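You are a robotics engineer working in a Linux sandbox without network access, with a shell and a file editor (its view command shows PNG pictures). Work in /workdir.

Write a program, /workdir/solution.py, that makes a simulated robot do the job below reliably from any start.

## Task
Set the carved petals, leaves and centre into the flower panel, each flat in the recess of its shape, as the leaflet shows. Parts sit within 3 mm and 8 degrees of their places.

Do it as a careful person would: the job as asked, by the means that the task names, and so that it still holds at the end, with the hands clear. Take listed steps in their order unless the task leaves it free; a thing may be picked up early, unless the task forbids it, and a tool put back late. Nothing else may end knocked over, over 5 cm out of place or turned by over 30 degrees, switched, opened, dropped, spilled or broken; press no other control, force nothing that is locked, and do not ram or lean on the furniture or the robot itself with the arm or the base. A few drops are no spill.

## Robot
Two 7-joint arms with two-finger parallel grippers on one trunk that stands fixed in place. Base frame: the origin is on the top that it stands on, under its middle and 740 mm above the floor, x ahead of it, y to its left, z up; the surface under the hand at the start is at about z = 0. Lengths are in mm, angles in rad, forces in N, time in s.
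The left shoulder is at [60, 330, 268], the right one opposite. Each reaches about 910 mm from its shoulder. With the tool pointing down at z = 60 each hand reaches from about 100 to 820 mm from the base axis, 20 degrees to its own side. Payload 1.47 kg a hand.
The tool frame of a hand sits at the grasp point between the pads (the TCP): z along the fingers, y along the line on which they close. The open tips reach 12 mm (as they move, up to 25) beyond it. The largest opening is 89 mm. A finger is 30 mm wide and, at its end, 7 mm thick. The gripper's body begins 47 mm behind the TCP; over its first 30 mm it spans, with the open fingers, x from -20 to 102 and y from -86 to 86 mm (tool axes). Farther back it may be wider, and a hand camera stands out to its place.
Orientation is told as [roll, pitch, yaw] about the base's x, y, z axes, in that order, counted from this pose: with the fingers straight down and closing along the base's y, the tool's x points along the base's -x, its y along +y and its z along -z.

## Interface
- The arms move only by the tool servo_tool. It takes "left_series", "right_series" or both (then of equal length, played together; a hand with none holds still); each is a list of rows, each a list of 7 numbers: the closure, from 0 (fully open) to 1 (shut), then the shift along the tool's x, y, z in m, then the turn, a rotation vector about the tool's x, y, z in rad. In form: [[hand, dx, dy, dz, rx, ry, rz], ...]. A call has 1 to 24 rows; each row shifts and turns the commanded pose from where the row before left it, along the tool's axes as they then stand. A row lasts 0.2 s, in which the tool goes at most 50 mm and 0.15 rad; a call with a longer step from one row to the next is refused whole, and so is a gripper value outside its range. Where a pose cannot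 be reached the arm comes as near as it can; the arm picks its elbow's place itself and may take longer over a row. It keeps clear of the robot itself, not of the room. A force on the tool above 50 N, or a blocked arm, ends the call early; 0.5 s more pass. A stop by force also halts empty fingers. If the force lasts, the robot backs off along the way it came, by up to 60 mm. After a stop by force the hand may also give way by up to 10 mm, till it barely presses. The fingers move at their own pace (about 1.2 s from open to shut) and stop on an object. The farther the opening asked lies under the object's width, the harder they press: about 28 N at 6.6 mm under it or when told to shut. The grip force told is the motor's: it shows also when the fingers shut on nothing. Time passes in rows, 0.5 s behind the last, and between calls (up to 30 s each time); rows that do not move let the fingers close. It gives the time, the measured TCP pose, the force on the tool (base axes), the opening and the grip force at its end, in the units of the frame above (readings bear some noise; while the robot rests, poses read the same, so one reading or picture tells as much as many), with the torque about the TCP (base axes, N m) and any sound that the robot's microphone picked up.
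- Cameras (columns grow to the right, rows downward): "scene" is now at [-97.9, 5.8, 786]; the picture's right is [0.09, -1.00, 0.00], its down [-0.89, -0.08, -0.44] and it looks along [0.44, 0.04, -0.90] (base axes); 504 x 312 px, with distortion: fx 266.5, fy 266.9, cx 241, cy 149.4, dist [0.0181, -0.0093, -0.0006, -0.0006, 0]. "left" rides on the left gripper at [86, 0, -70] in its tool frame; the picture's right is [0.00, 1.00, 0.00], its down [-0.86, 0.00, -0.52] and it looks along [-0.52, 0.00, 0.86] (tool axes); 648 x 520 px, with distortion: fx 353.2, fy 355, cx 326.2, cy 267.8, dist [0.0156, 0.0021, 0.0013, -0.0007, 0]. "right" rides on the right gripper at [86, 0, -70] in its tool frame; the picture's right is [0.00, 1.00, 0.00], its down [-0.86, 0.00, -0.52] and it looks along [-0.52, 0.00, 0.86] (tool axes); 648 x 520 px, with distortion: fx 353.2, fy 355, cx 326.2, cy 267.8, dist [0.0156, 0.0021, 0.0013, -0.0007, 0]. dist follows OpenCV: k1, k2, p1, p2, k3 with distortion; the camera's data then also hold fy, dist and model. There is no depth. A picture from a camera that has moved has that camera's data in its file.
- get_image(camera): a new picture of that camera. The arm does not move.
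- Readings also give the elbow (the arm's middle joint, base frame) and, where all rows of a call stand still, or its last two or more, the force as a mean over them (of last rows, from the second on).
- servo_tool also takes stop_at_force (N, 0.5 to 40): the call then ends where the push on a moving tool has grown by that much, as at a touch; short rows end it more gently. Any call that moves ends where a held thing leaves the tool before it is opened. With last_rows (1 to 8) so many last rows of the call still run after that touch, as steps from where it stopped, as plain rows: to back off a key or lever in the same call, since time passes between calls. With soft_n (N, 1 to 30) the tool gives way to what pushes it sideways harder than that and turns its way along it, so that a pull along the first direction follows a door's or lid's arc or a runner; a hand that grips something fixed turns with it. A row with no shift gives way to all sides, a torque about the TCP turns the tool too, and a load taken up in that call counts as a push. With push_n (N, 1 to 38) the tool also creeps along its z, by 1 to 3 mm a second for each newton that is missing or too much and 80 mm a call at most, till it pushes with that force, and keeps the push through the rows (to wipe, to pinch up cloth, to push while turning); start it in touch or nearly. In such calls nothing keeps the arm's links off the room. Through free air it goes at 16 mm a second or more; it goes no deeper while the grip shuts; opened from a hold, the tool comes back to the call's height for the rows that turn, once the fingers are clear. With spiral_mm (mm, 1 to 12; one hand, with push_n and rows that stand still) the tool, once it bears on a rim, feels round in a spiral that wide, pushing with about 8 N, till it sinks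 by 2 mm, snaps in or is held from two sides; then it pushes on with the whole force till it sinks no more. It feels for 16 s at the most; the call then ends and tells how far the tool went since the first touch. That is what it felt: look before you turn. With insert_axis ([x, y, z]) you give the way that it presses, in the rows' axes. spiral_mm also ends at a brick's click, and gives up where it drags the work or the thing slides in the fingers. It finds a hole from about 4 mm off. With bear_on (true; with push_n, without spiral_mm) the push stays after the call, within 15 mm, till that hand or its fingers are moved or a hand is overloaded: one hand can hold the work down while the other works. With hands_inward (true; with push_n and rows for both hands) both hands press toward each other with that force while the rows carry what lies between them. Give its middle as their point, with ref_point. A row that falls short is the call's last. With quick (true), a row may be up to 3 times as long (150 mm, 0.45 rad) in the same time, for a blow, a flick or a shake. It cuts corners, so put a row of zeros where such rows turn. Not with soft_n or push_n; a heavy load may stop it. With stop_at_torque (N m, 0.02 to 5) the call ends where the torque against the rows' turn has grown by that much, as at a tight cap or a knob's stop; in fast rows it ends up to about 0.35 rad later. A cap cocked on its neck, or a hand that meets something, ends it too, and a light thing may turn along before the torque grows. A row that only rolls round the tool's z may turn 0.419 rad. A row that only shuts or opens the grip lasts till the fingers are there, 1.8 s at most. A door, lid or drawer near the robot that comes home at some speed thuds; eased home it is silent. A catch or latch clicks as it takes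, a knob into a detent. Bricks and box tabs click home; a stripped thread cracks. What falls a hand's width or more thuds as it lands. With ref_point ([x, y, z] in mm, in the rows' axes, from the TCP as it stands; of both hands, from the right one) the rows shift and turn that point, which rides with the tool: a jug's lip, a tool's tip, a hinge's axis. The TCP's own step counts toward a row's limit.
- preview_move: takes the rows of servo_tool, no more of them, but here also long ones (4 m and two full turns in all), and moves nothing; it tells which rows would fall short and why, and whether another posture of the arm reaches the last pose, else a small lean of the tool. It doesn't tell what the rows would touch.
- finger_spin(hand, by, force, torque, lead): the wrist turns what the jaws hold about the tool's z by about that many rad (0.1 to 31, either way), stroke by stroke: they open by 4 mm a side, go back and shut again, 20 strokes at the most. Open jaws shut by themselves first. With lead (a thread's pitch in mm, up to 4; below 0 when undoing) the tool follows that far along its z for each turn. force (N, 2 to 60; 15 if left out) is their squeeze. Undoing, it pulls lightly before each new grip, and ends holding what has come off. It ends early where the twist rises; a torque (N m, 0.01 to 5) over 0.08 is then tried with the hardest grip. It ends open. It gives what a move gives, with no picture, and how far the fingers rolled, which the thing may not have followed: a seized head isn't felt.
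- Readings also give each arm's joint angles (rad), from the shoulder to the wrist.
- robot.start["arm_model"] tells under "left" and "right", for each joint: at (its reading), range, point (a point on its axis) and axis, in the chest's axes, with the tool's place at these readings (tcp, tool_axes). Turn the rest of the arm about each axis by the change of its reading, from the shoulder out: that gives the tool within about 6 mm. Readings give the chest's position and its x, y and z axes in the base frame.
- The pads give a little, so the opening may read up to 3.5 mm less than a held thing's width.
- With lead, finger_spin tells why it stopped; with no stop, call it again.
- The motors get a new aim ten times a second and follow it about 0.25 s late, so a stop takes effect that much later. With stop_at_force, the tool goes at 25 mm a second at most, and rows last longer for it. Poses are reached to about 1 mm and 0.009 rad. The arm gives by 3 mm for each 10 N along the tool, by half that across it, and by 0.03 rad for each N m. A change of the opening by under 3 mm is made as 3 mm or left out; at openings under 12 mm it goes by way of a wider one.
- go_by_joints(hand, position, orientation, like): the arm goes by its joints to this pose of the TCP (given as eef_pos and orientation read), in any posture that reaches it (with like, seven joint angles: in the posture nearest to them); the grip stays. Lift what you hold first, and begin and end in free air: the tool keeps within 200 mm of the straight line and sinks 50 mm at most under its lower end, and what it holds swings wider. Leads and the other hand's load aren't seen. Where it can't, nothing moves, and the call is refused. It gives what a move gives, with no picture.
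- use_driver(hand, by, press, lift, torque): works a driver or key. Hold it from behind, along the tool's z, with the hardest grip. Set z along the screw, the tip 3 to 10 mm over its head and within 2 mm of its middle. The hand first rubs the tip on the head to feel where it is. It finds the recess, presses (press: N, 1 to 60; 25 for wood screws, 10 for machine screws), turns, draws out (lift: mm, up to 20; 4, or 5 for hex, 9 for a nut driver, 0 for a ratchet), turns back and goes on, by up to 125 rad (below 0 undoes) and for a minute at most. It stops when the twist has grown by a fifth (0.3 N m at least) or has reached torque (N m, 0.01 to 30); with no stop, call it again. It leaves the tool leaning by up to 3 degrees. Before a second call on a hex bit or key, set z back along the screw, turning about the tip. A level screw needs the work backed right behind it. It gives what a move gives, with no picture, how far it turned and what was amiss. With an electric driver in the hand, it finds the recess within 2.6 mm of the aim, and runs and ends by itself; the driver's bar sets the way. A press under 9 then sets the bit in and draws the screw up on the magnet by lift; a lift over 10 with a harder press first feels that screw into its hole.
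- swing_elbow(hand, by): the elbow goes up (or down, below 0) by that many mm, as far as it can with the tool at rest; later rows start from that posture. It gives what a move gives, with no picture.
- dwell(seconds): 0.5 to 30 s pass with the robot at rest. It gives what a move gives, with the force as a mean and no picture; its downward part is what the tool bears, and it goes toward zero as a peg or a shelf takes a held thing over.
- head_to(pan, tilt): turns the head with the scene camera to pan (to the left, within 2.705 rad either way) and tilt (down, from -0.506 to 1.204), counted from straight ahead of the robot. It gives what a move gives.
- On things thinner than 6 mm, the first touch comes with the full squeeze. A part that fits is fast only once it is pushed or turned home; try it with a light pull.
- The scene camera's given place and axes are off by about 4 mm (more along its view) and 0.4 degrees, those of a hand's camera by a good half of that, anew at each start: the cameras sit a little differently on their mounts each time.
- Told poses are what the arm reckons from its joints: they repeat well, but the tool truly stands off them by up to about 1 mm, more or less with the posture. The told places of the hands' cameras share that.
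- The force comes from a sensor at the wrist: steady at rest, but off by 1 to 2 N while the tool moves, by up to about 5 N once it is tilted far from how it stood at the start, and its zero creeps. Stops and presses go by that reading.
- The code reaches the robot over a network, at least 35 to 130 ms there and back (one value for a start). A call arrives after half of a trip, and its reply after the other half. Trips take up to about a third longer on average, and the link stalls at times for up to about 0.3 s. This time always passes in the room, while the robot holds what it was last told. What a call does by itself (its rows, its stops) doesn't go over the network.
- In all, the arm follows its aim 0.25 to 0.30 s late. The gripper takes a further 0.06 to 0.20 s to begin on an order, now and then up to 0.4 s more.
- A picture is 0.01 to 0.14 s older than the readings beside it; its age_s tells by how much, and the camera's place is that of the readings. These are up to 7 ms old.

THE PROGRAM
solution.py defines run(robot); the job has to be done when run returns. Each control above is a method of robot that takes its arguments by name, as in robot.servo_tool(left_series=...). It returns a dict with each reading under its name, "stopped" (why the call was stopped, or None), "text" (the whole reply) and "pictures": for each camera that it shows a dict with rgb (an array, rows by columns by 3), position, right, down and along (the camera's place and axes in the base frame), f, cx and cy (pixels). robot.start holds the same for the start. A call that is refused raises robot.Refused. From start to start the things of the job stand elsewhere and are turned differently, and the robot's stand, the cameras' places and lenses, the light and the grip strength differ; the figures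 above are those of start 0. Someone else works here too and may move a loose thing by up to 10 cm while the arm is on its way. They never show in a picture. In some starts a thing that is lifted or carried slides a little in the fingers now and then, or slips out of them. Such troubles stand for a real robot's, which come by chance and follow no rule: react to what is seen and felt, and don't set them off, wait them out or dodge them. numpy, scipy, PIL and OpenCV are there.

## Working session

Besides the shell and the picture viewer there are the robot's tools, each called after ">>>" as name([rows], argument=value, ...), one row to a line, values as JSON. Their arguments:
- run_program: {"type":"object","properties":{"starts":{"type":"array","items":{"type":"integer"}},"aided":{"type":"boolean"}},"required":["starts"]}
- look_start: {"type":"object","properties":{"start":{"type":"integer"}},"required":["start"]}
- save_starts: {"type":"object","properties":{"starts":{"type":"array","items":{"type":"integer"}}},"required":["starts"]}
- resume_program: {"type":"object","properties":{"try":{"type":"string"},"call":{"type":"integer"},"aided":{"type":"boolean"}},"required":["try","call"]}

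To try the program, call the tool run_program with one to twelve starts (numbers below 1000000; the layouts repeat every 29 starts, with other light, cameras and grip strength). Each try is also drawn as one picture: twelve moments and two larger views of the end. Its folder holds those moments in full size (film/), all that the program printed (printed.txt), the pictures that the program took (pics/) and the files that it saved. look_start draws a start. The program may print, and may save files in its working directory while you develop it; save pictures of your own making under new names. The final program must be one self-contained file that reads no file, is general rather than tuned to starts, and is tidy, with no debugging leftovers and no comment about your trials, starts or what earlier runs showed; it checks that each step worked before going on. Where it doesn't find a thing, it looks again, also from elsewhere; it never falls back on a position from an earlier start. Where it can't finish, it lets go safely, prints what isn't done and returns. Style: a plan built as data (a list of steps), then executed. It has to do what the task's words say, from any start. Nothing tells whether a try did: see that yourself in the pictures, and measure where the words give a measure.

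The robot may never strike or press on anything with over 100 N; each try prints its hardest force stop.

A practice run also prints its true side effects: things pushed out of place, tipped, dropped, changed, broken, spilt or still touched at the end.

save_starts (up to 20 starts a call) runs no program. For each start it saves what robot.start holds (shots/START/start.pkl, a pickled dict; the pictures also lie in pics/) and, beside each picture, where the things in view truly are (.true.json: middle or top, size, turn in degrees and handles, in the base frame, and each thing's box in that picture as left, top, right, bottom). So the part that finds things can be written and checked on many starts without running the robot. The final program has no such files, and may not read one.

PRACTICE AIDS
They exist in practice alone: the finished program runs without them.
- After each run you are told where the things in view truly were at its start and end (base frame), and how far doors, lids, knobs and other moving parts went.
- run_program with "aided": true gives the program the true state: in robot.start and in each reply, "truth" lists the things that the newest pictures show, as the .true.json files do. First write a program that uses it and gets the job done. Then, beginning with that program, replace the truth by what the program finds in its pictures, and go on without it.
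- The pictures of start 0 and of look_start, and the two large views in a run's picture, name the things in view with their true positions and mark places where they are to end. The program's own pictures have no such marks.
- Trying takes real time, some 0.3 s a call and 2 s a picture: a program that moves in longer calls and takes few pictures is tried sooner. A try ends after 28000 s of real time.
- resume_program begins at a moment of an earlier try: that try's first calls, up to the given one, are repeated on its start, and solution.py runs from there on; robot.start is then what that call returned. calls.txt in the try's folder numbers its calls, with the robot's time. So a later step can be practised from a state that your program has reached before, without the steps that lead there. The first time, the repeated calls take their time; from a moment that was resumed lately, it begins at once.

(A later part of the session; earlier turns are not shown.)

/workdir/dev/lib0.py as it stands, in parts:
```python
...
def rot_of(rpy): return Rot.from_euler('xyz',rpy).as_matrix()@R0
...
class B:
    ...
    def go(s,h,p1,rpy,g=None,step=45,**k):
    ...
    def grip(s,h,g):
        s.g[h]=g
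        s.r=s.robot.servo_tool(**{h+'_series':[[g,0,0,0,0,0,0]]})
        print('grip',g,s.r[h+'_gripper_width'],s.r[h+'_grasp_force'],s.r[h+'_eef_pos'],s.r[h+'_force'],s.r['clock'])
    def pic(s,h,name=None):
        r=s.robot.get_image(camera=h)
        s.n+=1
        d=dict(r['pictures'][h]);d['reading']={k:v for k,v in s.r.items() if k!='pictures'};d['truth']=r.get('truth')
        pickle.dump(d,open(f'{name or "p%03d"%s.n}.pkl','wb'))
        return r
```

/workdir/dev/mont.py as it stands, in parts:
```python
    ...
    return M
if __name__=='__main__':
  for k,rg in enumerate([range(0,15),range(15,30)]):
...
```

View /workdir/runs/004_start0/pics/005_left.png

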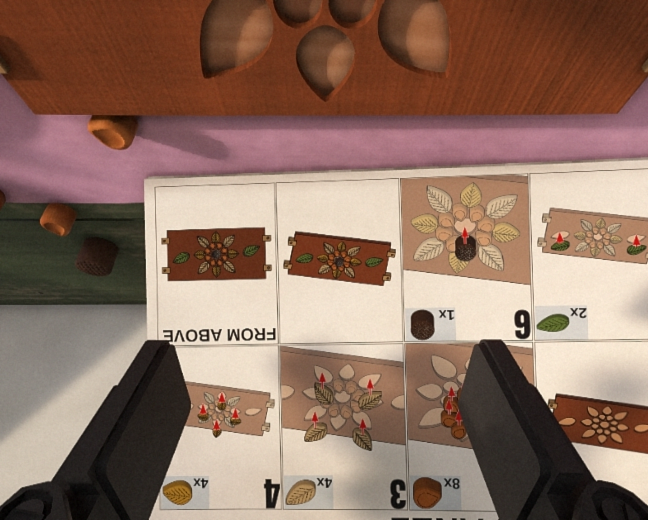

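View /workdir/runs/004_start0/pics/012_left.png

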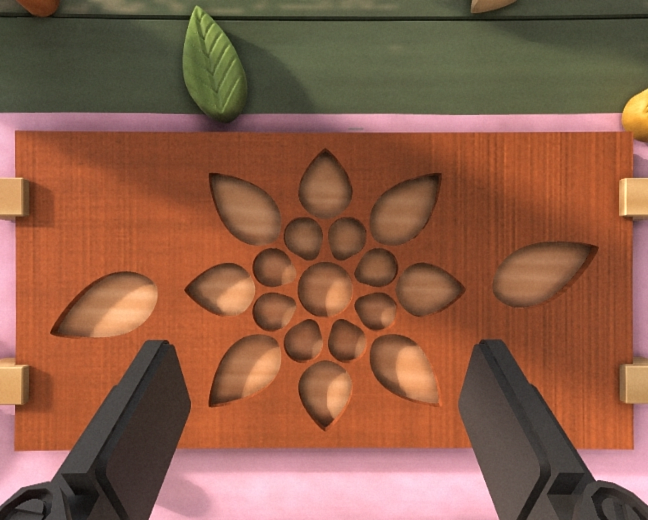

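View /workdir/runs/004_start0/pics/010_left.png

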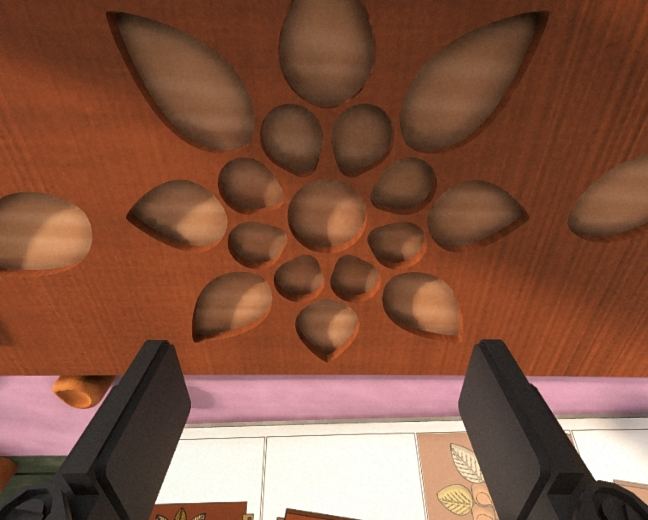

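```bash
cd /workdir; cat > dev/cam.py <<'E'
import numpy as np, cv2, pickle, json
class Cam:
    def __init__(s,d):
        s.rgb=d['rgb']; s.p=np.array(d['position'],float)
        R=np.array([d['right'],d['down'],d['along']],float)
        u,_,vt=np.linalg.svd(R); s.R=u@vt
        s.f=d['f'];s.fy=d.get('fy',d['f']);s.cx=d['cx'];s.cy=d['cy'];s.dist=np.array(d.get('dist',[0]*5),float)
        s.K=np.array([[s.f,0,s.cx],[0,s.fy,s.cy],[0,0,1]])
    def proj(s,P):
        q=(np.asarray(P,float)-s.p)@s.R.T
        z=np.maximum(q[...,2],1e-3);x=q[...,0]/z;y=q[...,1]/z
        k1,k2,p1,p2,k3=s.dist;r2=np.minimum(x*x+y*y,4);k=1+r2*(k1+r2*(k2+r2*k3))
        xd=x*k+2*p1*x*y+p2*(r2+2*x*x);yd=y*k+p1*(r2+2*y*y)+2*p2*x*y
        return np.stack([s.f*xd+s.cx,s.fy*yd+s.cy],-1)
    def ray(s,uv):
        uv=np.asarray(uv,float)
        n=cv2.undistortPoints(uv.reshape(-1,1,2),s.K,s.dist).reshape(-1,2)
        return (np.c_[n,np.ones(len(n))]@s.R).reshape(uv.shape[:-1]+(3,))
    def back(s,uv,z):
        d=s.ray(uv);t=(z-s.p[2])/d[...,2]
        return s.p+d*t[...,None]
    def rect(s,x0,x1,y0,y1,z,res):
        X,Y=np.meshgrid(np.arange(x0,x1,res),np.arange(y0,y1,res),indexing='ij')
        uv=s.proj(np.stack([X,Y,np.full_like(X,z,dtype=float)],-1)).astype(np.float32)
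        return cv2.remap(s.rgb,uv[...,0],uv[...,1],cv2.INTER_CUBIC)
def load(f):
    if f.endswith('.pkl'):
        d=pickle.load(open(f,'rb'));c=Cam(d);c.d=d;return c
    d=json.load(open(f[:-4]+'.json'));d['rgb']=cv2.imread(f)[:,:,::-1].copy();c=Cam(d);c.d=d;return c
def save(f,rgb): cv2.imwrite(f,np.ascontiguousarray(rgb[:,:,::-1]) if rgb.ndim==3 else rgb)
def mont(ims,cols):
    h=max(i.shape[0] for i in ims);w=max(i.shape[1] for i in ims)
    rows=(len(ims)+cols-1)//cols
    M=np.zeros((rows*h,cols*w,3),np.uint8)
    for i,im in enumerate(ims):
        if im.ndim==2: im=np.dstack([im]*3)
        M[i//cols*h:i//cols*h+im.shape[0],i%cols*w:i%cols*w+im.shape[1]]=im
    return M
E
cat > dev/a1.py <<'E'
import sys; sys.path.insert(0,'dev')
from cam import *
C=[load(f'runs/004_start0/p{i:03d}.pkl') for i in (3,4,5,6,7,8)]
def feat(im):
    im=im.astype(np.float32)+5
    return cv2.GaussianBlur(np.log(im[...,1]/im[...,0]),(0,0),1.0)
for z in np.arange(14,36,2.):
    F=[feat(c.rect(215,340,-60,70,z,0.5)) for c in C]
    out=[]
    for i in (0,1,3,4,5):
        (dx,dy),r=cv2.phaseCorrelate(F[2],F[i],cv2.createHanningWindow(F[2].shape[::-1],cv2.CV_32F))
        out.append((round(dy*.5,1),round(dx*.5,1)))
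    print(z,out)
print([c.p for c in C])
E
python3 dev/a1.py
```

```text
14.0 [(-0.7, -0.2), (1.4, -0.0), (0.4, -1.5), (0.2, 1.5), (-2.2, -2.1)]
16.0 [(-0.9, -0.2), (0.8, 0.2), (0.3, -0.6), (0.2, 0.5), (-2.1, -1.2)]
18.0 [(-1.1, -0.2), (-0.1, 0.1), (0.3, -0.0), (0.1, -0.0), (-2.3, -0.1)]
20.0 [(-1.3, -0.2), (-1.0, 0.1), (0.3, 0.9), (0.0, -1.1), (-2.1, 0.9)]
22.0 [(-1.5, -0.2), (-1.7, 0.3), (0.2, 1.7), (0.1, -1.5), (-2.0, 1.9)]
24.0 [(-1.7, -0.2), (-2.6, 0.2), (0.3, 2.4), (-0.1, -2.6), (-1.9, 2.9)]
26.0 [(-1.9, -0.2), (-3.1, 0.5), (0.1, 3.5), (-0.1, -3.5), (-1.8, 4.0)]
28.0 [(-2.1, -0.2), (-4.0, 0.6), (0.2, 4.2), (-0.2, -4.1), (-1.7, 4.8)]
30.0 [(-2.2, -0.1), (-4.8, 0.4), (0.2, 4.9), (-0.1, -5.0), (-1.7, 5.7)]
32.0 [(-2.5, -0.1), (-5.2, 1.0), (0.3, 5.7), (-0.1, -5.5), (-1.8, 6.8)]
34.0 [(-2.6, -0.1), (-5.9, 1.1), (0.2, 6.5), (-0.1, -6.4), (-1.8, 7.8)]
[array([2.440e+02, 2.000e-01, 2.213e+02]), array([2.144e+02, 1.000e-01, 1.606e+02]), array([262.3,  -0.5, 235. ]), array([263. ,  71.1, 194.5]), array([263.4, -70. , 194.4]), array([269.3,  86. , 199.4])]
```

```bash
cd /workdir; cat > dev/a2.py <<'E'
import sys; sys.path.insert(0,'dev')
from cam import *
C=[load(f'runs/004_start0/p{i:03d}.pkl') for i in (3,4,5,6,7,8)]
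save('dev/o.png',C[2].rect(170,385,-195,200,22,0.25))
def feat(im):
    im=im.astype(np.float32)[...,0]
    return cv2.GaussianBlur(im,(0,0),1.0)-cv2.GaussianBlur(im,(0,0),6.0)
for z in np.arange(14,36,2.):
    F=[feat(c.rect(200,250,70,110,z,0.25)) for c in (C[2],C[3])]
    (dx,dy),r=cv2.phaseCorrelate(F[0],F[1],cv2.createHanningWindow(F[0].shape[::-1],cv2.CV_32F))
    print(z,round(dy*.25,1),round(dx*.25,1),r)
E
python3 dev/a2.py
```

```text
14.0 0.0 -2.1 0.5352039153575897
16.0 0.1 -1.5 0.5405771692991257
18.0 0.4 -0.8 0.5411622154712677
20.0 0.5 -0.1 0.6026409931182861
22.0 0.5 0.5 0.6164985604286194
24.0 0.6 1.2 0.5543719832897186
26.0 0.6 1.7 0.5525215995311737
28.0 0.6 2.3 0.5591097173690796
30.0 0.9 3.0 0.6254650955200195
32.0 1.0 3.5 0.5721413049697875
34.0 1.0 4.2 0.5475339797735215
```

View /workdir/dev/o.png

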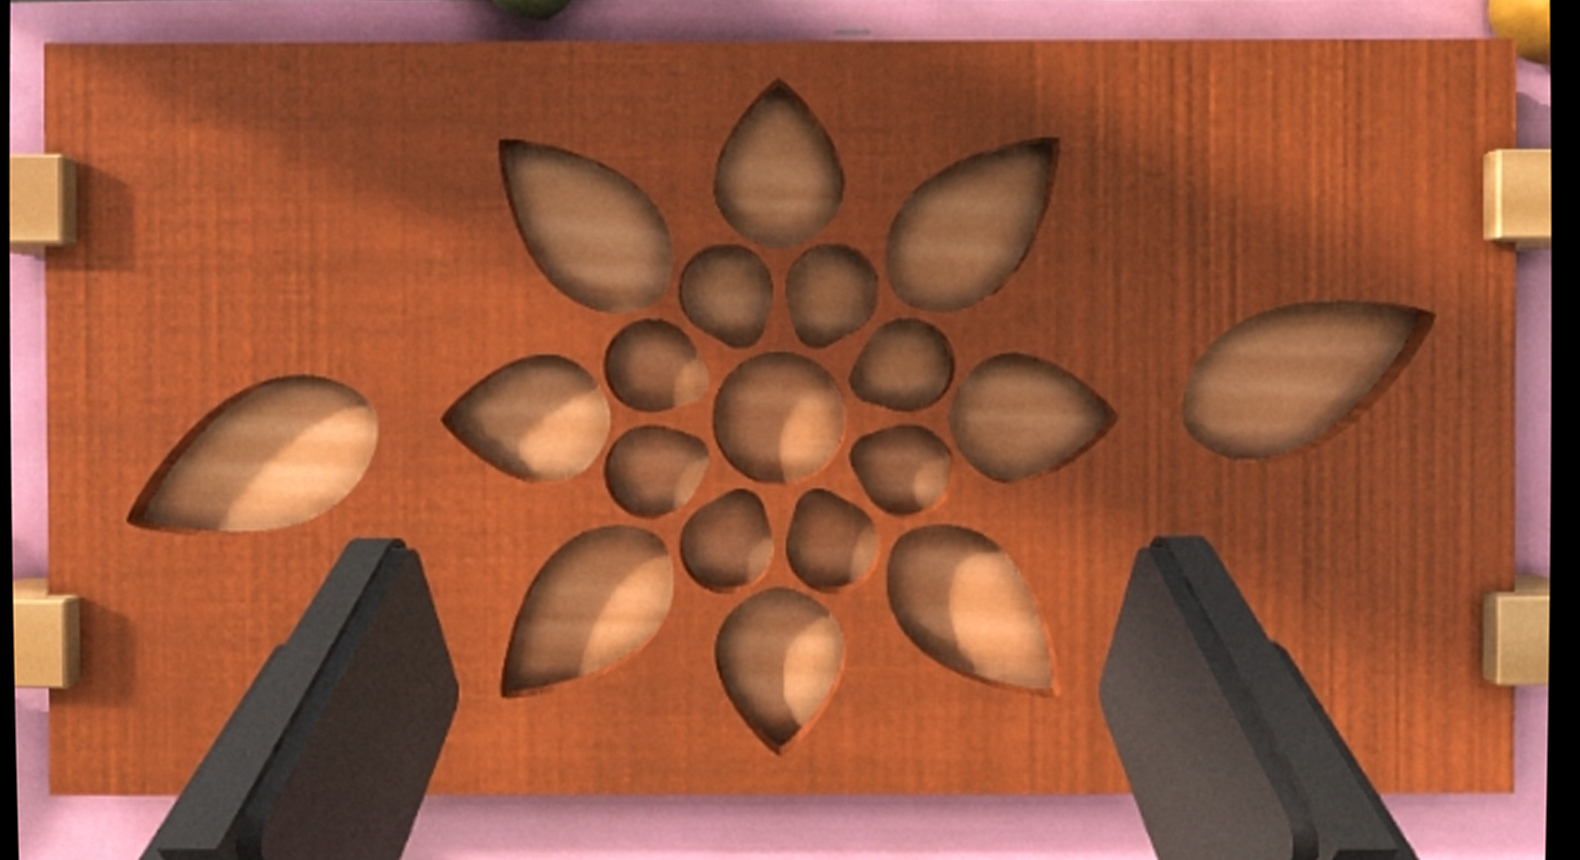

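```bash
cd /workdir; cat dev/lib0.py > solution.py; cat >> solution.py <<'E'
def look(b,h,P,yaw,pitch,zt,dist,name):
    R=rot_of([0,pitch,yaw]); off=R@np.array([86,0,-70.])
    cam=np.array([P[0]-dist*np.cos(yaw),P[1]-dist*np.sin(yaw),zt+off[2]])
    b.go(h,cam-off,[0,pitch,yaw]); b.pic(h,name)
def touch(b,h,xy,z0,g,rpy=(0,0,0)):
    b.go(h,[*xy,z0],rpy,g); b.grip(h,g)
    b.go(h,[*xy,z0-30],rpy,step=2,stop_at_force=3)
    r=b.robot.dwell(seconds=0.5); print('TOUCH',g,r[h+'_gripper_width'],r[h+'_eef_pos'],r[h+'_force']); b.r=r
    b.go(h,[*xy,z0],rpy)
def run(robot):
    b=B(robot)
    b.go('left',[330,330,200],[0,0,0])
    for k,(y,pt,zt,d) in enumerate([(0,.545,50,0),(0,0,45,90),(0.8,-.7,65,110),(1.57,-.7,65,110),(1.57,0,45,90),(1.57,.545,50,0)]):
        look(b,'left',[367,314],y,pt,zt,d,f'long{k}')
    for k,(y,pt,zt,d) in enumerate([(1.0,.545,50,0),(1.0,0,45,90),(1.0,-.7,65,110),(0,-.7,65,110)]):
        look(b,'left',[503,338],y,pt,zt,d,f'short{k}')
    for g in (0,0.3,0.5,0.6,0.7,0.8,1.0): touch(b,'left',[290,370],40,g)
    touch(b,'left',[450,400],40,1.0)
    touch(b,'left',[330,130],65,1.0)
    b.go('left',[330,330,200],[0,0,0],0)
    b.go('right',[330,-330,200],[0,0,0])
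    for k,(y,pt,zt,d) in enumerate([(0,.545,50,0),(0,0,45,90),(0,-.7,65,110),(-0.8,-.7,65,110),(-1.57,-.7,65,110),(-1.57,0,45,90),(-1.57,.545,50,0),(-2.6,-.7,65,110)]):
        look(b,'right',[291,-273],y,pt,zt,d,f'round{k}')
    b.go('right',[330,-330,120],[0,0,0])
    for k,(y,pt,zt,d) in enumerate([(0,.545,50,0),(0,0,45,90),(0,-.7,65,110)]):
        look(b,'right',[370,-275],y,pt,zt,d,f'leaf{k}')
    b.go('right',[500,-330,120],[0,0,0])
    for k,(y,pt,zt,d) in enumerate([(0,-.7,65,110),(0,0,65,90)]):
        look(b,'right',[560,-250],y,pt,zt,d,f'centre{k}')
    b.go('right',[330,-330,200],[0,0,0])
E
```

```text
(no output)
```

>>> run_program(starts=[0])

```text
start 0: the program ran to its end; ended at 121 s after 97 calls; force stops 0; side effects: none; picture: runs/005_start0/film.png
truly, at the start (base frame, mm): round petal middle [505.0, -386.0, 10.0], turned 164.0 degrees; round petal middle [370.0, -375.0, 10.0], turned -71.0 degrees; round petal middle [291.0, -273.0, 10.0], turned 165.0 degrees; round petal middle [384.0, -146.0, 10.0], turned 59.0 degrees; round petal middle [273.0, -358.0, 10.0], turned 59.0 degrees; round petal middle [88.0, -183.0, 10.0], turned 59.0 degrees; round petal middle [460.0, -295.0, 10.0], turned -177.0 degrees; round petal middle [486.0, -249.0, 10.0], turned 176.0 degrees; long petal middle [77.0, 115.0, 8.0], turned -46.0 degrees; long petal middle [235.0, 447.0, 8.0], turned 2.0 degrees; long petal middle [357.0, 418.0, 8.0], turned -155.0 degrees; long petal middle [367.0, 314.0, 8.0], turned 177.0 degrees; short petal middle [503.0, 338.0, 8.0], turned 98.0 degrees; short petal middle [471.0, 472.0, 8.0], turned 92.0 degrees; short petal middle [163.0, 213.0, 8.0], turned 103.0 degrees; short petal middle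 [203.0, 294.0, 8.0], turned -126.0 degrees
truly, at the end (base frame, mm): round petal middle [505.0, -386.0, 10.0], turned 164.0 degrees; round petal middle [370.0, -375.0, 10.0], turned -71.0 degrees; round petal middle [291.0, -273.0, 10.0], turned 165.0 degrees; round petal middle [384.0, -146.0, 10.0], turned 59.0 degrees; round petal middle [273.0, -358.0, 10.0], turned 59.0 degrees; round petal middle [88.0, -183.0, 10.0], turned 59.0 degrees; round petal middle [460.0, -295.0, 10.0], turned -177.0 degrees; round petal middle [486.0, -249.0, 10.0], turned 176.0 degrees; long petal middle [77.0, 115.0, 8.0], turned -46.0 degrees; long petal middle [367.0, 314.0, 8.0], turned 177.0 degrees; short petal middle [503.0, 338.0, 8.0], turned 98.0 degrees; short petal middle [163.0, 213.0, 8.0], turned 103.0 degrees; short petal middle [203.0, 294.0, 8.0], turned -126.0 degrees; carved leaf middle [134.0, -71.0, 8.0], turned -167.0 degrees; carved leaf middle [360.0, -263.0, 8.0], turned 129.0 degrees; flower centre middle [544.0, -245.0, 16.0], turned -138.0 degrees
.0, -0.012, 0.003] [0.958, -0.606, -0.97, 3.026, -0.862, 0.668, -2.328] F [0.3, -0.1, 0.4] w 88.8 t 92.3 []
right goal [ 291.9 -273.    65. ] got [287.9, -273.0, 49.9] [-0.003, -0.187, 0.005] [0.761, -0.689, -0.857, 3.138, -1.094, 0.571, -2.194] F [0.0, 0.1, 0.2] w 88.8 t 93.3 []
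right goal [ 291.6 -273.6   65. ] got [288.1, -272.9, 53.5] [-0.039, -0.305, -0.166] [1.021, -0.972, -1.08, 3.156, -1.466, 0.925, -1.71] F [-0.2, -0.5, 0.8] w 88.8 t 94.9 []
right goal [ 291.  -273.9   65. ] got [291.3, -274.0, 65.5] [-0.002, -0.7, -1.574] [1.531, -0.119, -0.857, 2.724, -0.682, 1.119, -0.365] F [1.1, -0.6, 1.0] w 88.8 t 97.7 []
right goal [ 291. -269.   45.] got [291.4, -268.9, 44.5] [0.002, -0.002, -1.571] [1.15, -0.717, -1.166, 2.978, -1.016, 0.794, -0.63] F [-0.3, -0.2, 0.3] w 88.8 t 99.6 []
right goal [ 291.  -310.3   50. ] got [290.5, -310.2, 50.2] [-0.002, 0.55, -1.572] [0.796, -1.11, -1.599, 2.934, -0.892, 0.894, -1.337] F [-0.2, -0.4, 0.1] w 88.8 t 101.0 []
right goal [ 290.3 -273.4   65. ] got [291.1, -273.0, 65.0] [0.005, -0.7, -2.604] [1.559, 0.332, -1.196, 2.464, 0.14, 1.25, -0.36] F [0.7, -0.6, 1.1] w 88.8 t 104.0 []
right goal [ 330 -330  120] got [330.4, -330.3, 120.2] [0.0, -0.001, 0.003] [1.185, -1.267, -1.14, 2.773, -1.066, 1.435, -2.297] F [0.1, -0.2, 0.1] w 88.8 t 108.5 []
right goal [ 407.3 -275.    50. ] got [407.3, -275.2, 49.2] [0.003, 0.55, 0.0] [2.053, -1.126, -1.752, 2.091, -0.829, 1.569, -2.318] F [0.2, -0.2, 0.4] w 88.8 t 109.8 []
right goal [ 366. -275.   45.] got [365.4, -274.6, 45.7] [-0.001, -0.005, -0.002] [1.546, -1.045, -1.499, 2.704, -1.276, 1.129, -2.077] F [-0.3, -0.8, 0.6] w 88.8 t 111.3 []
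right goal [ 370.9 -275.    65. ] got [370.5, -275.4, 64.8] [0.0, -0.701, 0.0] [1.14, -1.087, -1.527, 3.096, -2.32, 0.904, -1.592] F [0.5, -0.2, 0.4] w 88.8 t 113.1 []
right goal [ 500 -330  120] got [500.6, -329.8, 119.6] [0.002, 0.002, 0.002] [1.733, -1.004, -1.511, 2.217, -1.07, 1.283, -2.391] F [-0.2, -0.8, -0.1] w 88.8 t 115.1 []
right goal [ 560.9 -250.    65. ] got [560.5, -250.2, 64.3] [-0.005, -0.698, 0.003] [1.894, -1.018, -1.773, 2.438, -2.168, 0.853, -1.56] F [0.2, -0.6, 0.2] w 88.8 t 116.9 []
right goal [ 556. -250.   65.] got [555.9, -249.5, 65.4] [0.006, 0.0, 0.005] [2.138, -1.058, -1.752, 2.014, -1.154, 1.206, -2.262] F [-0.4, -0.5, 0.5] w 88.8 t 118.6 []
right goal [ 330 -330  200] got [329.5, -328.9, 200.5] [-0.007, -0.005, -0.007] [1.19, -1.236, -0.887, 2.644, -0.829, 1.569, -2.323] F [0.2, -0.4, 0.3] w 88.8 t 120.8 []
```

```bash
cd /workdir; grep -E "TOUCH|STOP" runs/005_start0/printed.txt | cut -c1-250; cat > dev/a3.py <<'E'
import sys,glob; sys.path.insert(0,'dev')
from cam import *
P=dict(long=(367,314,8),short=(503,338,8),round=(291,-273,10),leaf=(360,-263,8),centre=(544,-245,16))
def crop(c,p,half,n=300):
    uv=c.proj(np.array(p,float)); d=np.linalg.norm(c.p-p)
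    a=(np.array(p)-c.p)/d; r=c.R[0]-a*(c.R[0]@a); r/=np.linalg.norm(r); dn=np.cross(a,r)
    g=np.linspace(-half,half,n)
    Q=np.array(p)+g[None,:,None]*r+g[:,None,None]*dn
    uv=c.proj(Q).astype(np.float32)
    im=cv2.remap(c.rgb,uv[...,0],uv[...,1],cv2.INTER_CUBIC)
    cv2.putText(im,'el%.0f az%.0f d%.0f'%(np.degrees(np.arcsin(-a[2])),np.degrees(np.arctan2(a[1],a[0])),d),(3,15),0,0.5,(255,255,0),1)
    return im
if __name__=='__main__':
  ims=[]
  for k,h in (('round',20),('centre',28),('long',36),('short',30),('leaf',42)):
    for f in sorted(glob.glob(f'runs/005_start0/{k}?.pkl')): ims.append(crop(load(f),P[k],h))
  save('dev/o.png',mont(ims,5))
E
python3 dev/a3.py
```

```text
STOP stopped in row 15 (left hand): the force on the tool changed by as much as was asked; the commanded pose now lies on the row's line, as far along as the tool got
TOUCH 0 88.8 [290.4, 370.5, 12.3] [0.1, 0.1, 0.5]
STOP stopped in row 12 (left hand): the force on the tool changed by as much as was asked; the commanded pose now lies on the row's line, as far along as the tool got
TOUCH 0.3 62.0 [289.9, 369.4, 20.5] [-0.3, 0.0, 0.5]
STOP stopped in row 11 (left hand): the force on the tool changed by as much as was asked; the commanded pose now lies on the row's line, as far along as the tool got
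TOUCH 0.5 44.8 [290.2, 370.5, 23.7] [0.0, -0.3, 0.6]
STOP stopped in row 10 (left hand): the force on the tool changed by as much as was asked; the commanded pose now lies on the row's line, as far along as the tool got
TOUCH 0.6 36.0 [290.2, 369.4, 24.6] [-0.2, -0.4, 0.8]
STOP stopped in row 9 (left hand): the force on the tool changed by as much as was asked; the commanded pose now lies on the row's line, as far along as the tool got
TOUCH 0.7 26.7 [290.1, 370.4, 25.4] [-0.2, -0.1, 0.6]
STOP stopped in row 10 (left hand): the force on the tool changed by as much as was asked; the commanded pose now lies on the row's line, as far along as the tool got
TOUCH 0.8 18.1 [289.4, 369.9, 25.6] [-0.1, 0.1, 0.7]
STOP stopped in row 10 (left hand): the force on the tool changed by as much as was asked; the commanded pose now lies on the row's line, as far along as the tool got
TOUCH 1.0 0.0 [290.4, 370.0, 24.6] [-0.1, 0.4, 0.4]
STOP stopped in row 10 (left hand): the force on the tool changed by as much as was asked; the commanded pose now lies on the row's line, as far along as the tool got
TOUCH 1.0 0.0 [450.1, 400.0, 24.4] [0.2, -0.3, 0.3]
STOP stopped in row 13 (left hand): the force on the tool changed by as much as was asked; the commanded pose now lies on the row's line, as far along as the tool got
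TOUCH 1.0 0.0 [330.9, 130.3, 42.4] [0.0, 0.0, 0.2]
```

View /workdir/dev/o.png

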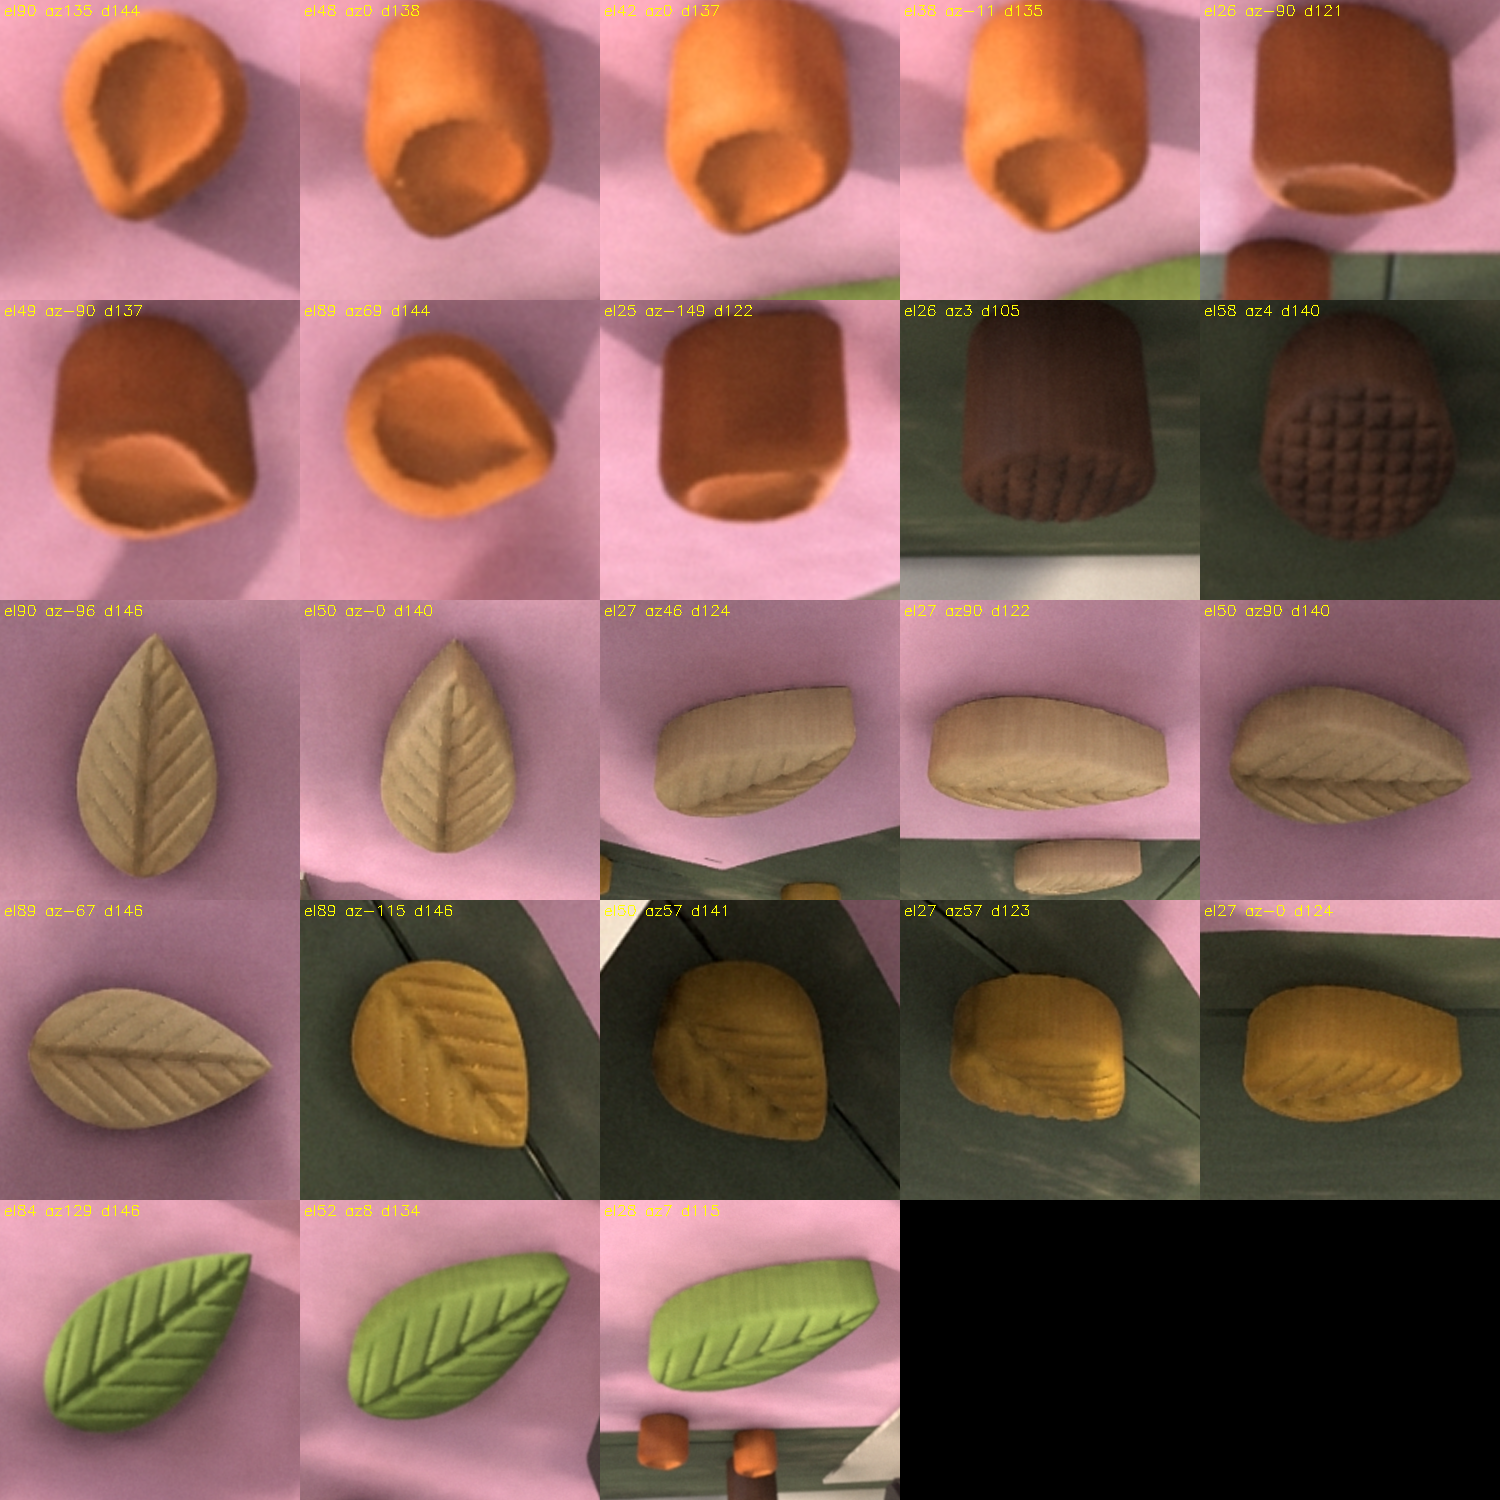

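```bash
cd /workdir
cat > dev/a4.py <<'E'
import sys; sys.path.insert(0,'dev')
from cam import *
c=load('runs/004_start0/p005.pkl')
im=c.rect(170,385,-195,200,18,0.25)
f=im.astype(np.float32)+4
g=np.log(f[...,1]/f[...,0]); b=np.log(f[...,2]/f[...,0])
n=lambda a:np.clip((a-np.percentile(a,2))/(np.percentile(a,90)-np.percentile(a,2))*200,0,255).astype(np.uint8)
sl=np.s_[50:500,400:1500]
save('dev/o.png',mont([n(g[sl]),n(b[sl]),im[sl]],1))
E
python3 dev/a4.py
```

```text
(no output)
```

View /workdir/dev/o.png

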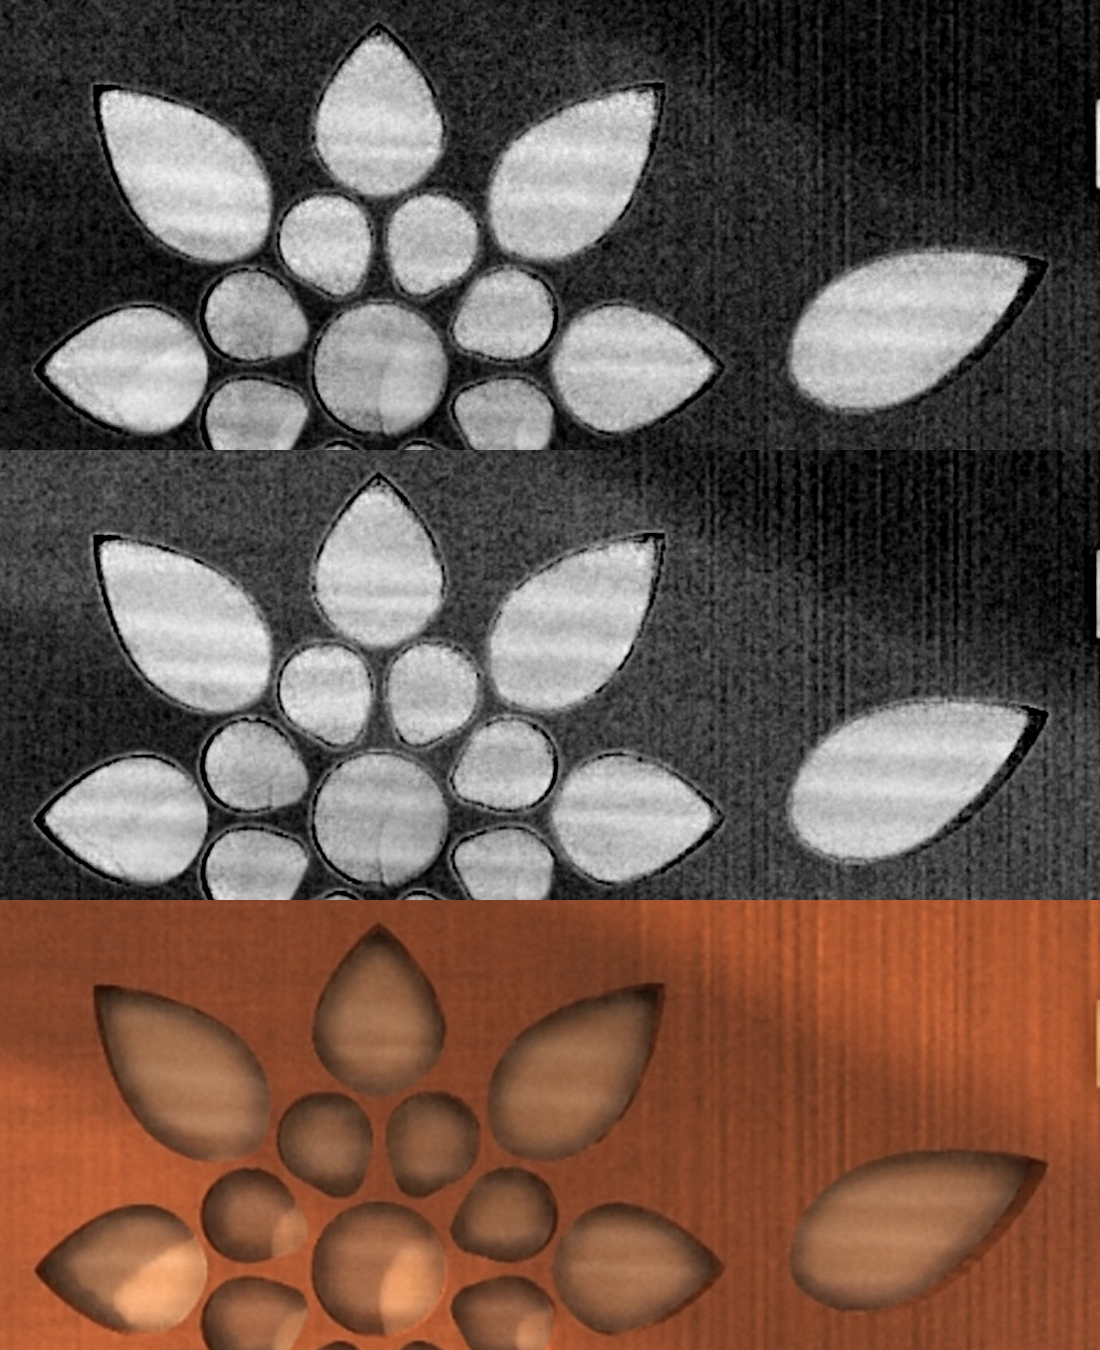

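```bash
cd /workdir; cat > dev/a5.py <<'E'
import sys; sys.path.insert(0,'dev')
from cam import *
from scipy.optimize import least_squares
from scipy.spatial.transform import Rotation as Rot
from scipy.ndimage import map_coordinates
import copy
C=[load(f'runs/004_start0/p{i:03d}.pkl') for i in (1,3,4,5,6,7,8)]
def petal(L,W,a,b,n=30):
    s=(1-np.cos(np.linspace(0,np.pi,n+1)))/2; s=0.5*s+0.5*np.linspace(0,1,n+1)**2
    w=np.sin(np.pi*s**a).clip(0)**b*W/2
    P=np.c_[(s-.5)*L,w]
    return np.r_[P[::-1],(P*[1,-1])[1:-1]]
def petal2(L,W,a,b,n=30):
    s=(1-np.cos(np.linspace(0,np.pi,n+1)))/2; s=0.5*s+0.5*np.linspace(0,1,n+1)**2
    w=s**a*(1-s)**b; m=a/(a+b); w=w/(m**a*(1-m)**b)*W/2
    P=np.c_[(s-.5)*L,w]
    return np.r_[P[::-1],(P*[1,-1])[1:-1]]
def drop(L,W,r,n=44):
    R=W/2;D=L-R-r;al=np.arccos((r-R)/D)
    a=np.linspace(0,al,13);b=np.linspace(al,np.pi,5)
    A=np.c_[L/2-R+R*np.cos(a),R*np.sin(a)];Bq=np.c_[-L/2+r+r*np.cos(b),r*np.sin(b)]
    M=A[-1]+(Bq[0]-A[-1])*np.linspace(0,1,5)[1:-1,None]
    P=np.r_[A,M,Bq]
    return np.r_[P,(P*[1,-1])[-2:0:-1]]
def circ(D): a=np.arange(40)*np.pi/20; return np.c_[np.cos(a),np.sin(a)]*D/2
names=dict(px=274.5,py=0,pa=0,d=5,D=33.8,rL=27,rW=23.5,rr=5,rR=33.5,lL=58,lW=33,la=.5,lb=.85,lR=71.5,sL=43,sW=33,sa=.5,sb=.85,sR=64,fL=70,fW=36,fa=.5,fb=.85,fx=-8,fy=134,fang=1.92,c0=0,c1=0,c2=0,c3=0,c4=0,c5=0)
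for i in range(len(C)):
    for k in 'xyz': names[f't{k}{i}']=0
K=list(names);x0=np.array([names[k] for k in K],float)
def R2(a): return np.array([[np.cos(a),-np.sin(a)],[np.sin(a),np.cos(a)]])
def model(v):
    out=[('c',circ(v['D']),0)]
    for k in range(8):
        a=np.pi/8+k*np.pi/4;out.append(('r',(drop(v['rL'],v['rW'],v['rr'])+[v['rR'],0])@R2(a).T,a))
    for k in range(4):
        a=k*np.pi/2;out.append(('s',(petal2(v['sL'],v['sW'],v['sa'],v['sb'])+[v['sR'],0])@R2(a).T,a))
        a+=np.pi/4;out.append(('l',(petal2(v['lL'],v['lW'],v['la'],v['lb'])+[v['lR'],0])@R2(a).T,a))
    for k in range(2):
        out.append(('f',(petal2(v['fL'],v['fW'],v['fa'],v['fb'])@R2(v['fang']).T+[v['fx'],v['fy']])@R2(k*np.pi).T,v['fang']+k*np.pi))
    P=[];N=[];T=[]
    for t,p,a in out:
        p=p@R2(v['pa']).T+[v['px'],v['py']];d=np.roll(p,-1,0)-np.roll(p,1,0);n=np.c_[d[:,1],-d[:,0]];n/=np.linalg.norm(n,axis=1)[:,None]
        P.append(p);N.append(n);T+=[(t,j) for j in range(len(p))]
    return np.concatenate(P),np.concatenate(N),T
def cam(i,v):
    c=copy.copy(C[i]);c.p=c.p+c.R.T@np.array([v['c0'],v['c1'],v['c2']])+[v[f'tx{i}'],v[f'ty{i}'],v[f'tz{i}']];c.R=Rot.from_rotvec(np.array([v['c3'],v['c4'],v['c5']])/1000).as_matrix()@c.R;return c
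def pts(c,v,P,N):
    far=((P-c.p[:2])*N).sum(1)>0
    return np.c_[P,np.where(far,18-v['d'],18)]
def measure(v,w):
    P,N,T=model(v);obs=[]
    for i in range(len(C)):
        c=cam(i,v);X=pts(c,v,P,N);u=c.proj(X);t3=np.c_[-N[:,1],N[:,0],0*N[:,0]];t=c.proj(X+t3*.1)-u;t/=np.linalg.norm(t,axis=1)[:,None];n=np.c_[t[:,1],-t[:,0]]
        n*=np.sign(((c.proj(X+np.c_[N,0*N[:,0]]*.1)-u)*n).sum(1))[:,None]
        f=c.rgb.astype(float);F=cv2.GaussianBlur(f[...,1]+f[...,2]*.5-0.62*f[...,0],(0,0),.7)
        s=np.arange(-w,w+.01,.25);q=u[:,None]+n[:,None]*s[None,:,None]
        pr=map_coordinates(F,[q[...,1],q[...,0]],order=1,mode='nearest');g=pr[:,:-4]-pr[:,4:];k=g.argmax(1);gm=g.max(1)
        ok=(k>0)&(k<g.shape[1]-1)&(u[:,0]>5)&(u[:,0]<640)&(u[:,1]>5)&(u[:,1]<515)&(gm>3)&~((u[:,1]>330)&(abs(u[:,0]-326)>125))
        wt=np.maximum(g-gm[:,None]*.6,0)*(abs(np.arange(g.shape[1])[None]-k[:,None])<7);off=(wt*s[2:-2]).sum(1)/np.maximum(wt.sum(1),1e-9)
        obs.append((ok,u+n*off[:,None],n))
    return obs
def res(x,obs,full=False):
    v=dict(zip(K,x));P,N,T=model(v);r=[];det=[]
    for i,(ok,u,n) in enumerate(obs):
        c=cam(i,v);X=pts(c,v,P,N);e=((c.proj(X)-u)*n).sum(1);r.append(e[ok]);det.append(np.where(ok,e*np.linalg.norm(X-c.p,axis=1)/353,np.nan))
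    if full: return np.array(det),T
    r.append([v[k]/.4 for k in K if k[0]=='t']);r.append([v[f'c{j}']/3 for j in range(6)])
    return np.concatenate(r)
x=x0
for w in (7,5,4,3,3):
    obs=measure(dict(zip(K,x)),w);s=least_squares(res,x,args=(obs,),loss='soft_l1',f_scale=.3,x_scale='jac',max_nfev=12);x=s.x
    print(w,np.median(abs(s.fun)),len(s.fun))
print({k:round(float(a),3) for k,a in zip(K,x)})
det,T=res(x,obs,True)
for t in 'crslf':
    n=max(j for a,j in T if a==t)+1
    print(t,' '.join('%.2f'%np.nanmedian(det[:,[i for i,a in enumerate(T) if a==(t,j)]]) for j in range(0,n,2)))
E
python3 dev/a5.py
```

```text
7 0.6014471372343091 5787
5 0.5393051478351539 5879
4 0.5192719413615943 5824
3 0.4878600687669543 5701
3 0.4874347013282967 5708
{'px': 273.336, 'py': 0.47, 'pa': 0.003, 'd': 4.247, 'D': 32.779, 'rL': 25.731, 'rW': 22.498, 'rr': 5.852, 'rR': 33.396, 'lL': 55.229, 'lW': 31.701, 'la': 0.581, 'lb': 0.924, 'lR': 70.944, 'sL': 41.538, 'sW': 31.363, 'sa': 0.575, 'sb': 0.913, 'sR': 63.755, 'fL': 67.17, 'fW': 35.779, 'fa': 0.614, 'fb': 0.976, 'fx': -11.513, 'fy': 133.29, 'fang': 1.976, 'c0': 0.402, 'c1': -2.899, 'c2': 1.589, 'c3': 6.685, 'c4': -0.613, 'c5': -1.17, 'tx0': -0.164, 'ty0': -0.49, 'tz0': 0.199, 'tx1': 0.144, 'ty1': 0.128, 'tz1': -0.218, 'tx2': 0.016, 'ty2': -0.109, 'tz2': 0.179, 'tx3': -0.08, 'ty3': -0.018, 'tz3': -0.831, 'tx4': -0.189, 'ty4': -0.045, 'tz4': -0.03, 'tx5': 0.15, 'ty5': 0.378, 'tz5': -0.047, 'tx6': 0.073, 'ty6': 0.062, 'tz6': 0.122}
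c 0.84 -0.16 0.25 -0.08 -0.18 -0.21 -0.43 -0.11 0.17 0.22 0.48 -0.07 -0.27 0.18 -0.01 0.01 0.00 0.02 0.08 0.29
r 0.02 0.04 -0.06 -0.07 -0.06 -0.04 -0.04 -0.13 0.10 -0.07 0.06 0.08 0.17 -0.07 0.06 0.16 0.06 0.08 -0.09 -0.01
s 0.24 0.01 0.04 0.04 0.04 0.07 0.05 0.06 -0.04 -0.07 0.01 -0.10 0.12 0.20 -0.08 0.12 0.10 0.06 0.03 0.04 0.37 0.12 0.07 -0.01 -0.11 0.15 -0.05 0.01 -0.03 -0.21
l 0.31 -0.00 -0.00 0.05 0.12 0.19 -0.06 -0.14 -0.24 0.01 0.20 0.13 -0.19 -0.24 0.14 0.02 0.16 0.02 0.04 0.23 0.14 -0.03 0.05 0.08 -0.01 -0.03 0.12 0.05 -0.03 -0.22
f 0.47 -0.80 0.21 -0.27 0.08 0.12 0.09 0.24 -0.02 -0.11 -0.10 -0.06 -0.03 -0.06 -0.09 -0.15 -0.01 0.28 -0.09 0.48 0.18 -0.10 -0.21 -0.18 -0.26 0.11 0.02 0.08 -0.07 -0.03
```

```bash
cd /workdir; cat > dev/a6.py <<'E'
import sys; sys.path.insert(0,'dev')
from cam import *
c=load('runs/004_start0/p004.pkl')
ims=[]
for sl in (np.s_[170:260,280:380],np.s_[255:345,370:470],np.s_[180:280,0:100]):
  im=c.rgb[sl]; f=im.astype(np.float32)+2
  g=np.log(f[...,1]/f[...,0])
  n=lambda a:np.clip((a-np.percentile(a,2))/(np.percentile(a,98)-np.percentile(a,2))*240,0,255).astype(np.uint8)
  up=lambda a:cv2.resize(a,None,fx=5,fy=5,interpolation=cv2.INTER_NEAREST)
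  ims+=[up(np.clip(im*1.5,0,255).astype(np.uint8)),up(n(g)),up(n(f[...,1]+f[...,2]*.5-0.62*f[...,0]))]
save('dev/o.png',mont(ims,3))
print(c.rgb[172:190,326].tolist()); print(c.rgb[242:260,326].tolist())
E
python3 dev/a6.py
```

```text
[[102, 51, 29], [104, 51, 30], [105, 52, 30], [107, 53, 32], [102, 49, 28], [102, 51, 29], [102, 58, 33], [101, 63, 40], [98, 63, 44], [100, 66, 47], [102, 67, 48], [105, 70, 49], [111, 75, 52], [111, 74, 50], [110, 73, 49], [114, 75, 50], [115, 73, 50], [116, 76, 51]]
[[84, 49, 31], [85, 49, 33], [81, 46, 31], [79, 45, 28], [85, 46, 27], [101, 55, 32], [111, 57, 31], [121, 60, 34], [121, 58, 32], [121, 56, 30], [124, 58, 29], [138, 68, 38], [142, 69, 37], [140, 67, 35], [141, 69, 37], [140, 68, 35], [145, 72, 38], [148, 74, 41]]
```

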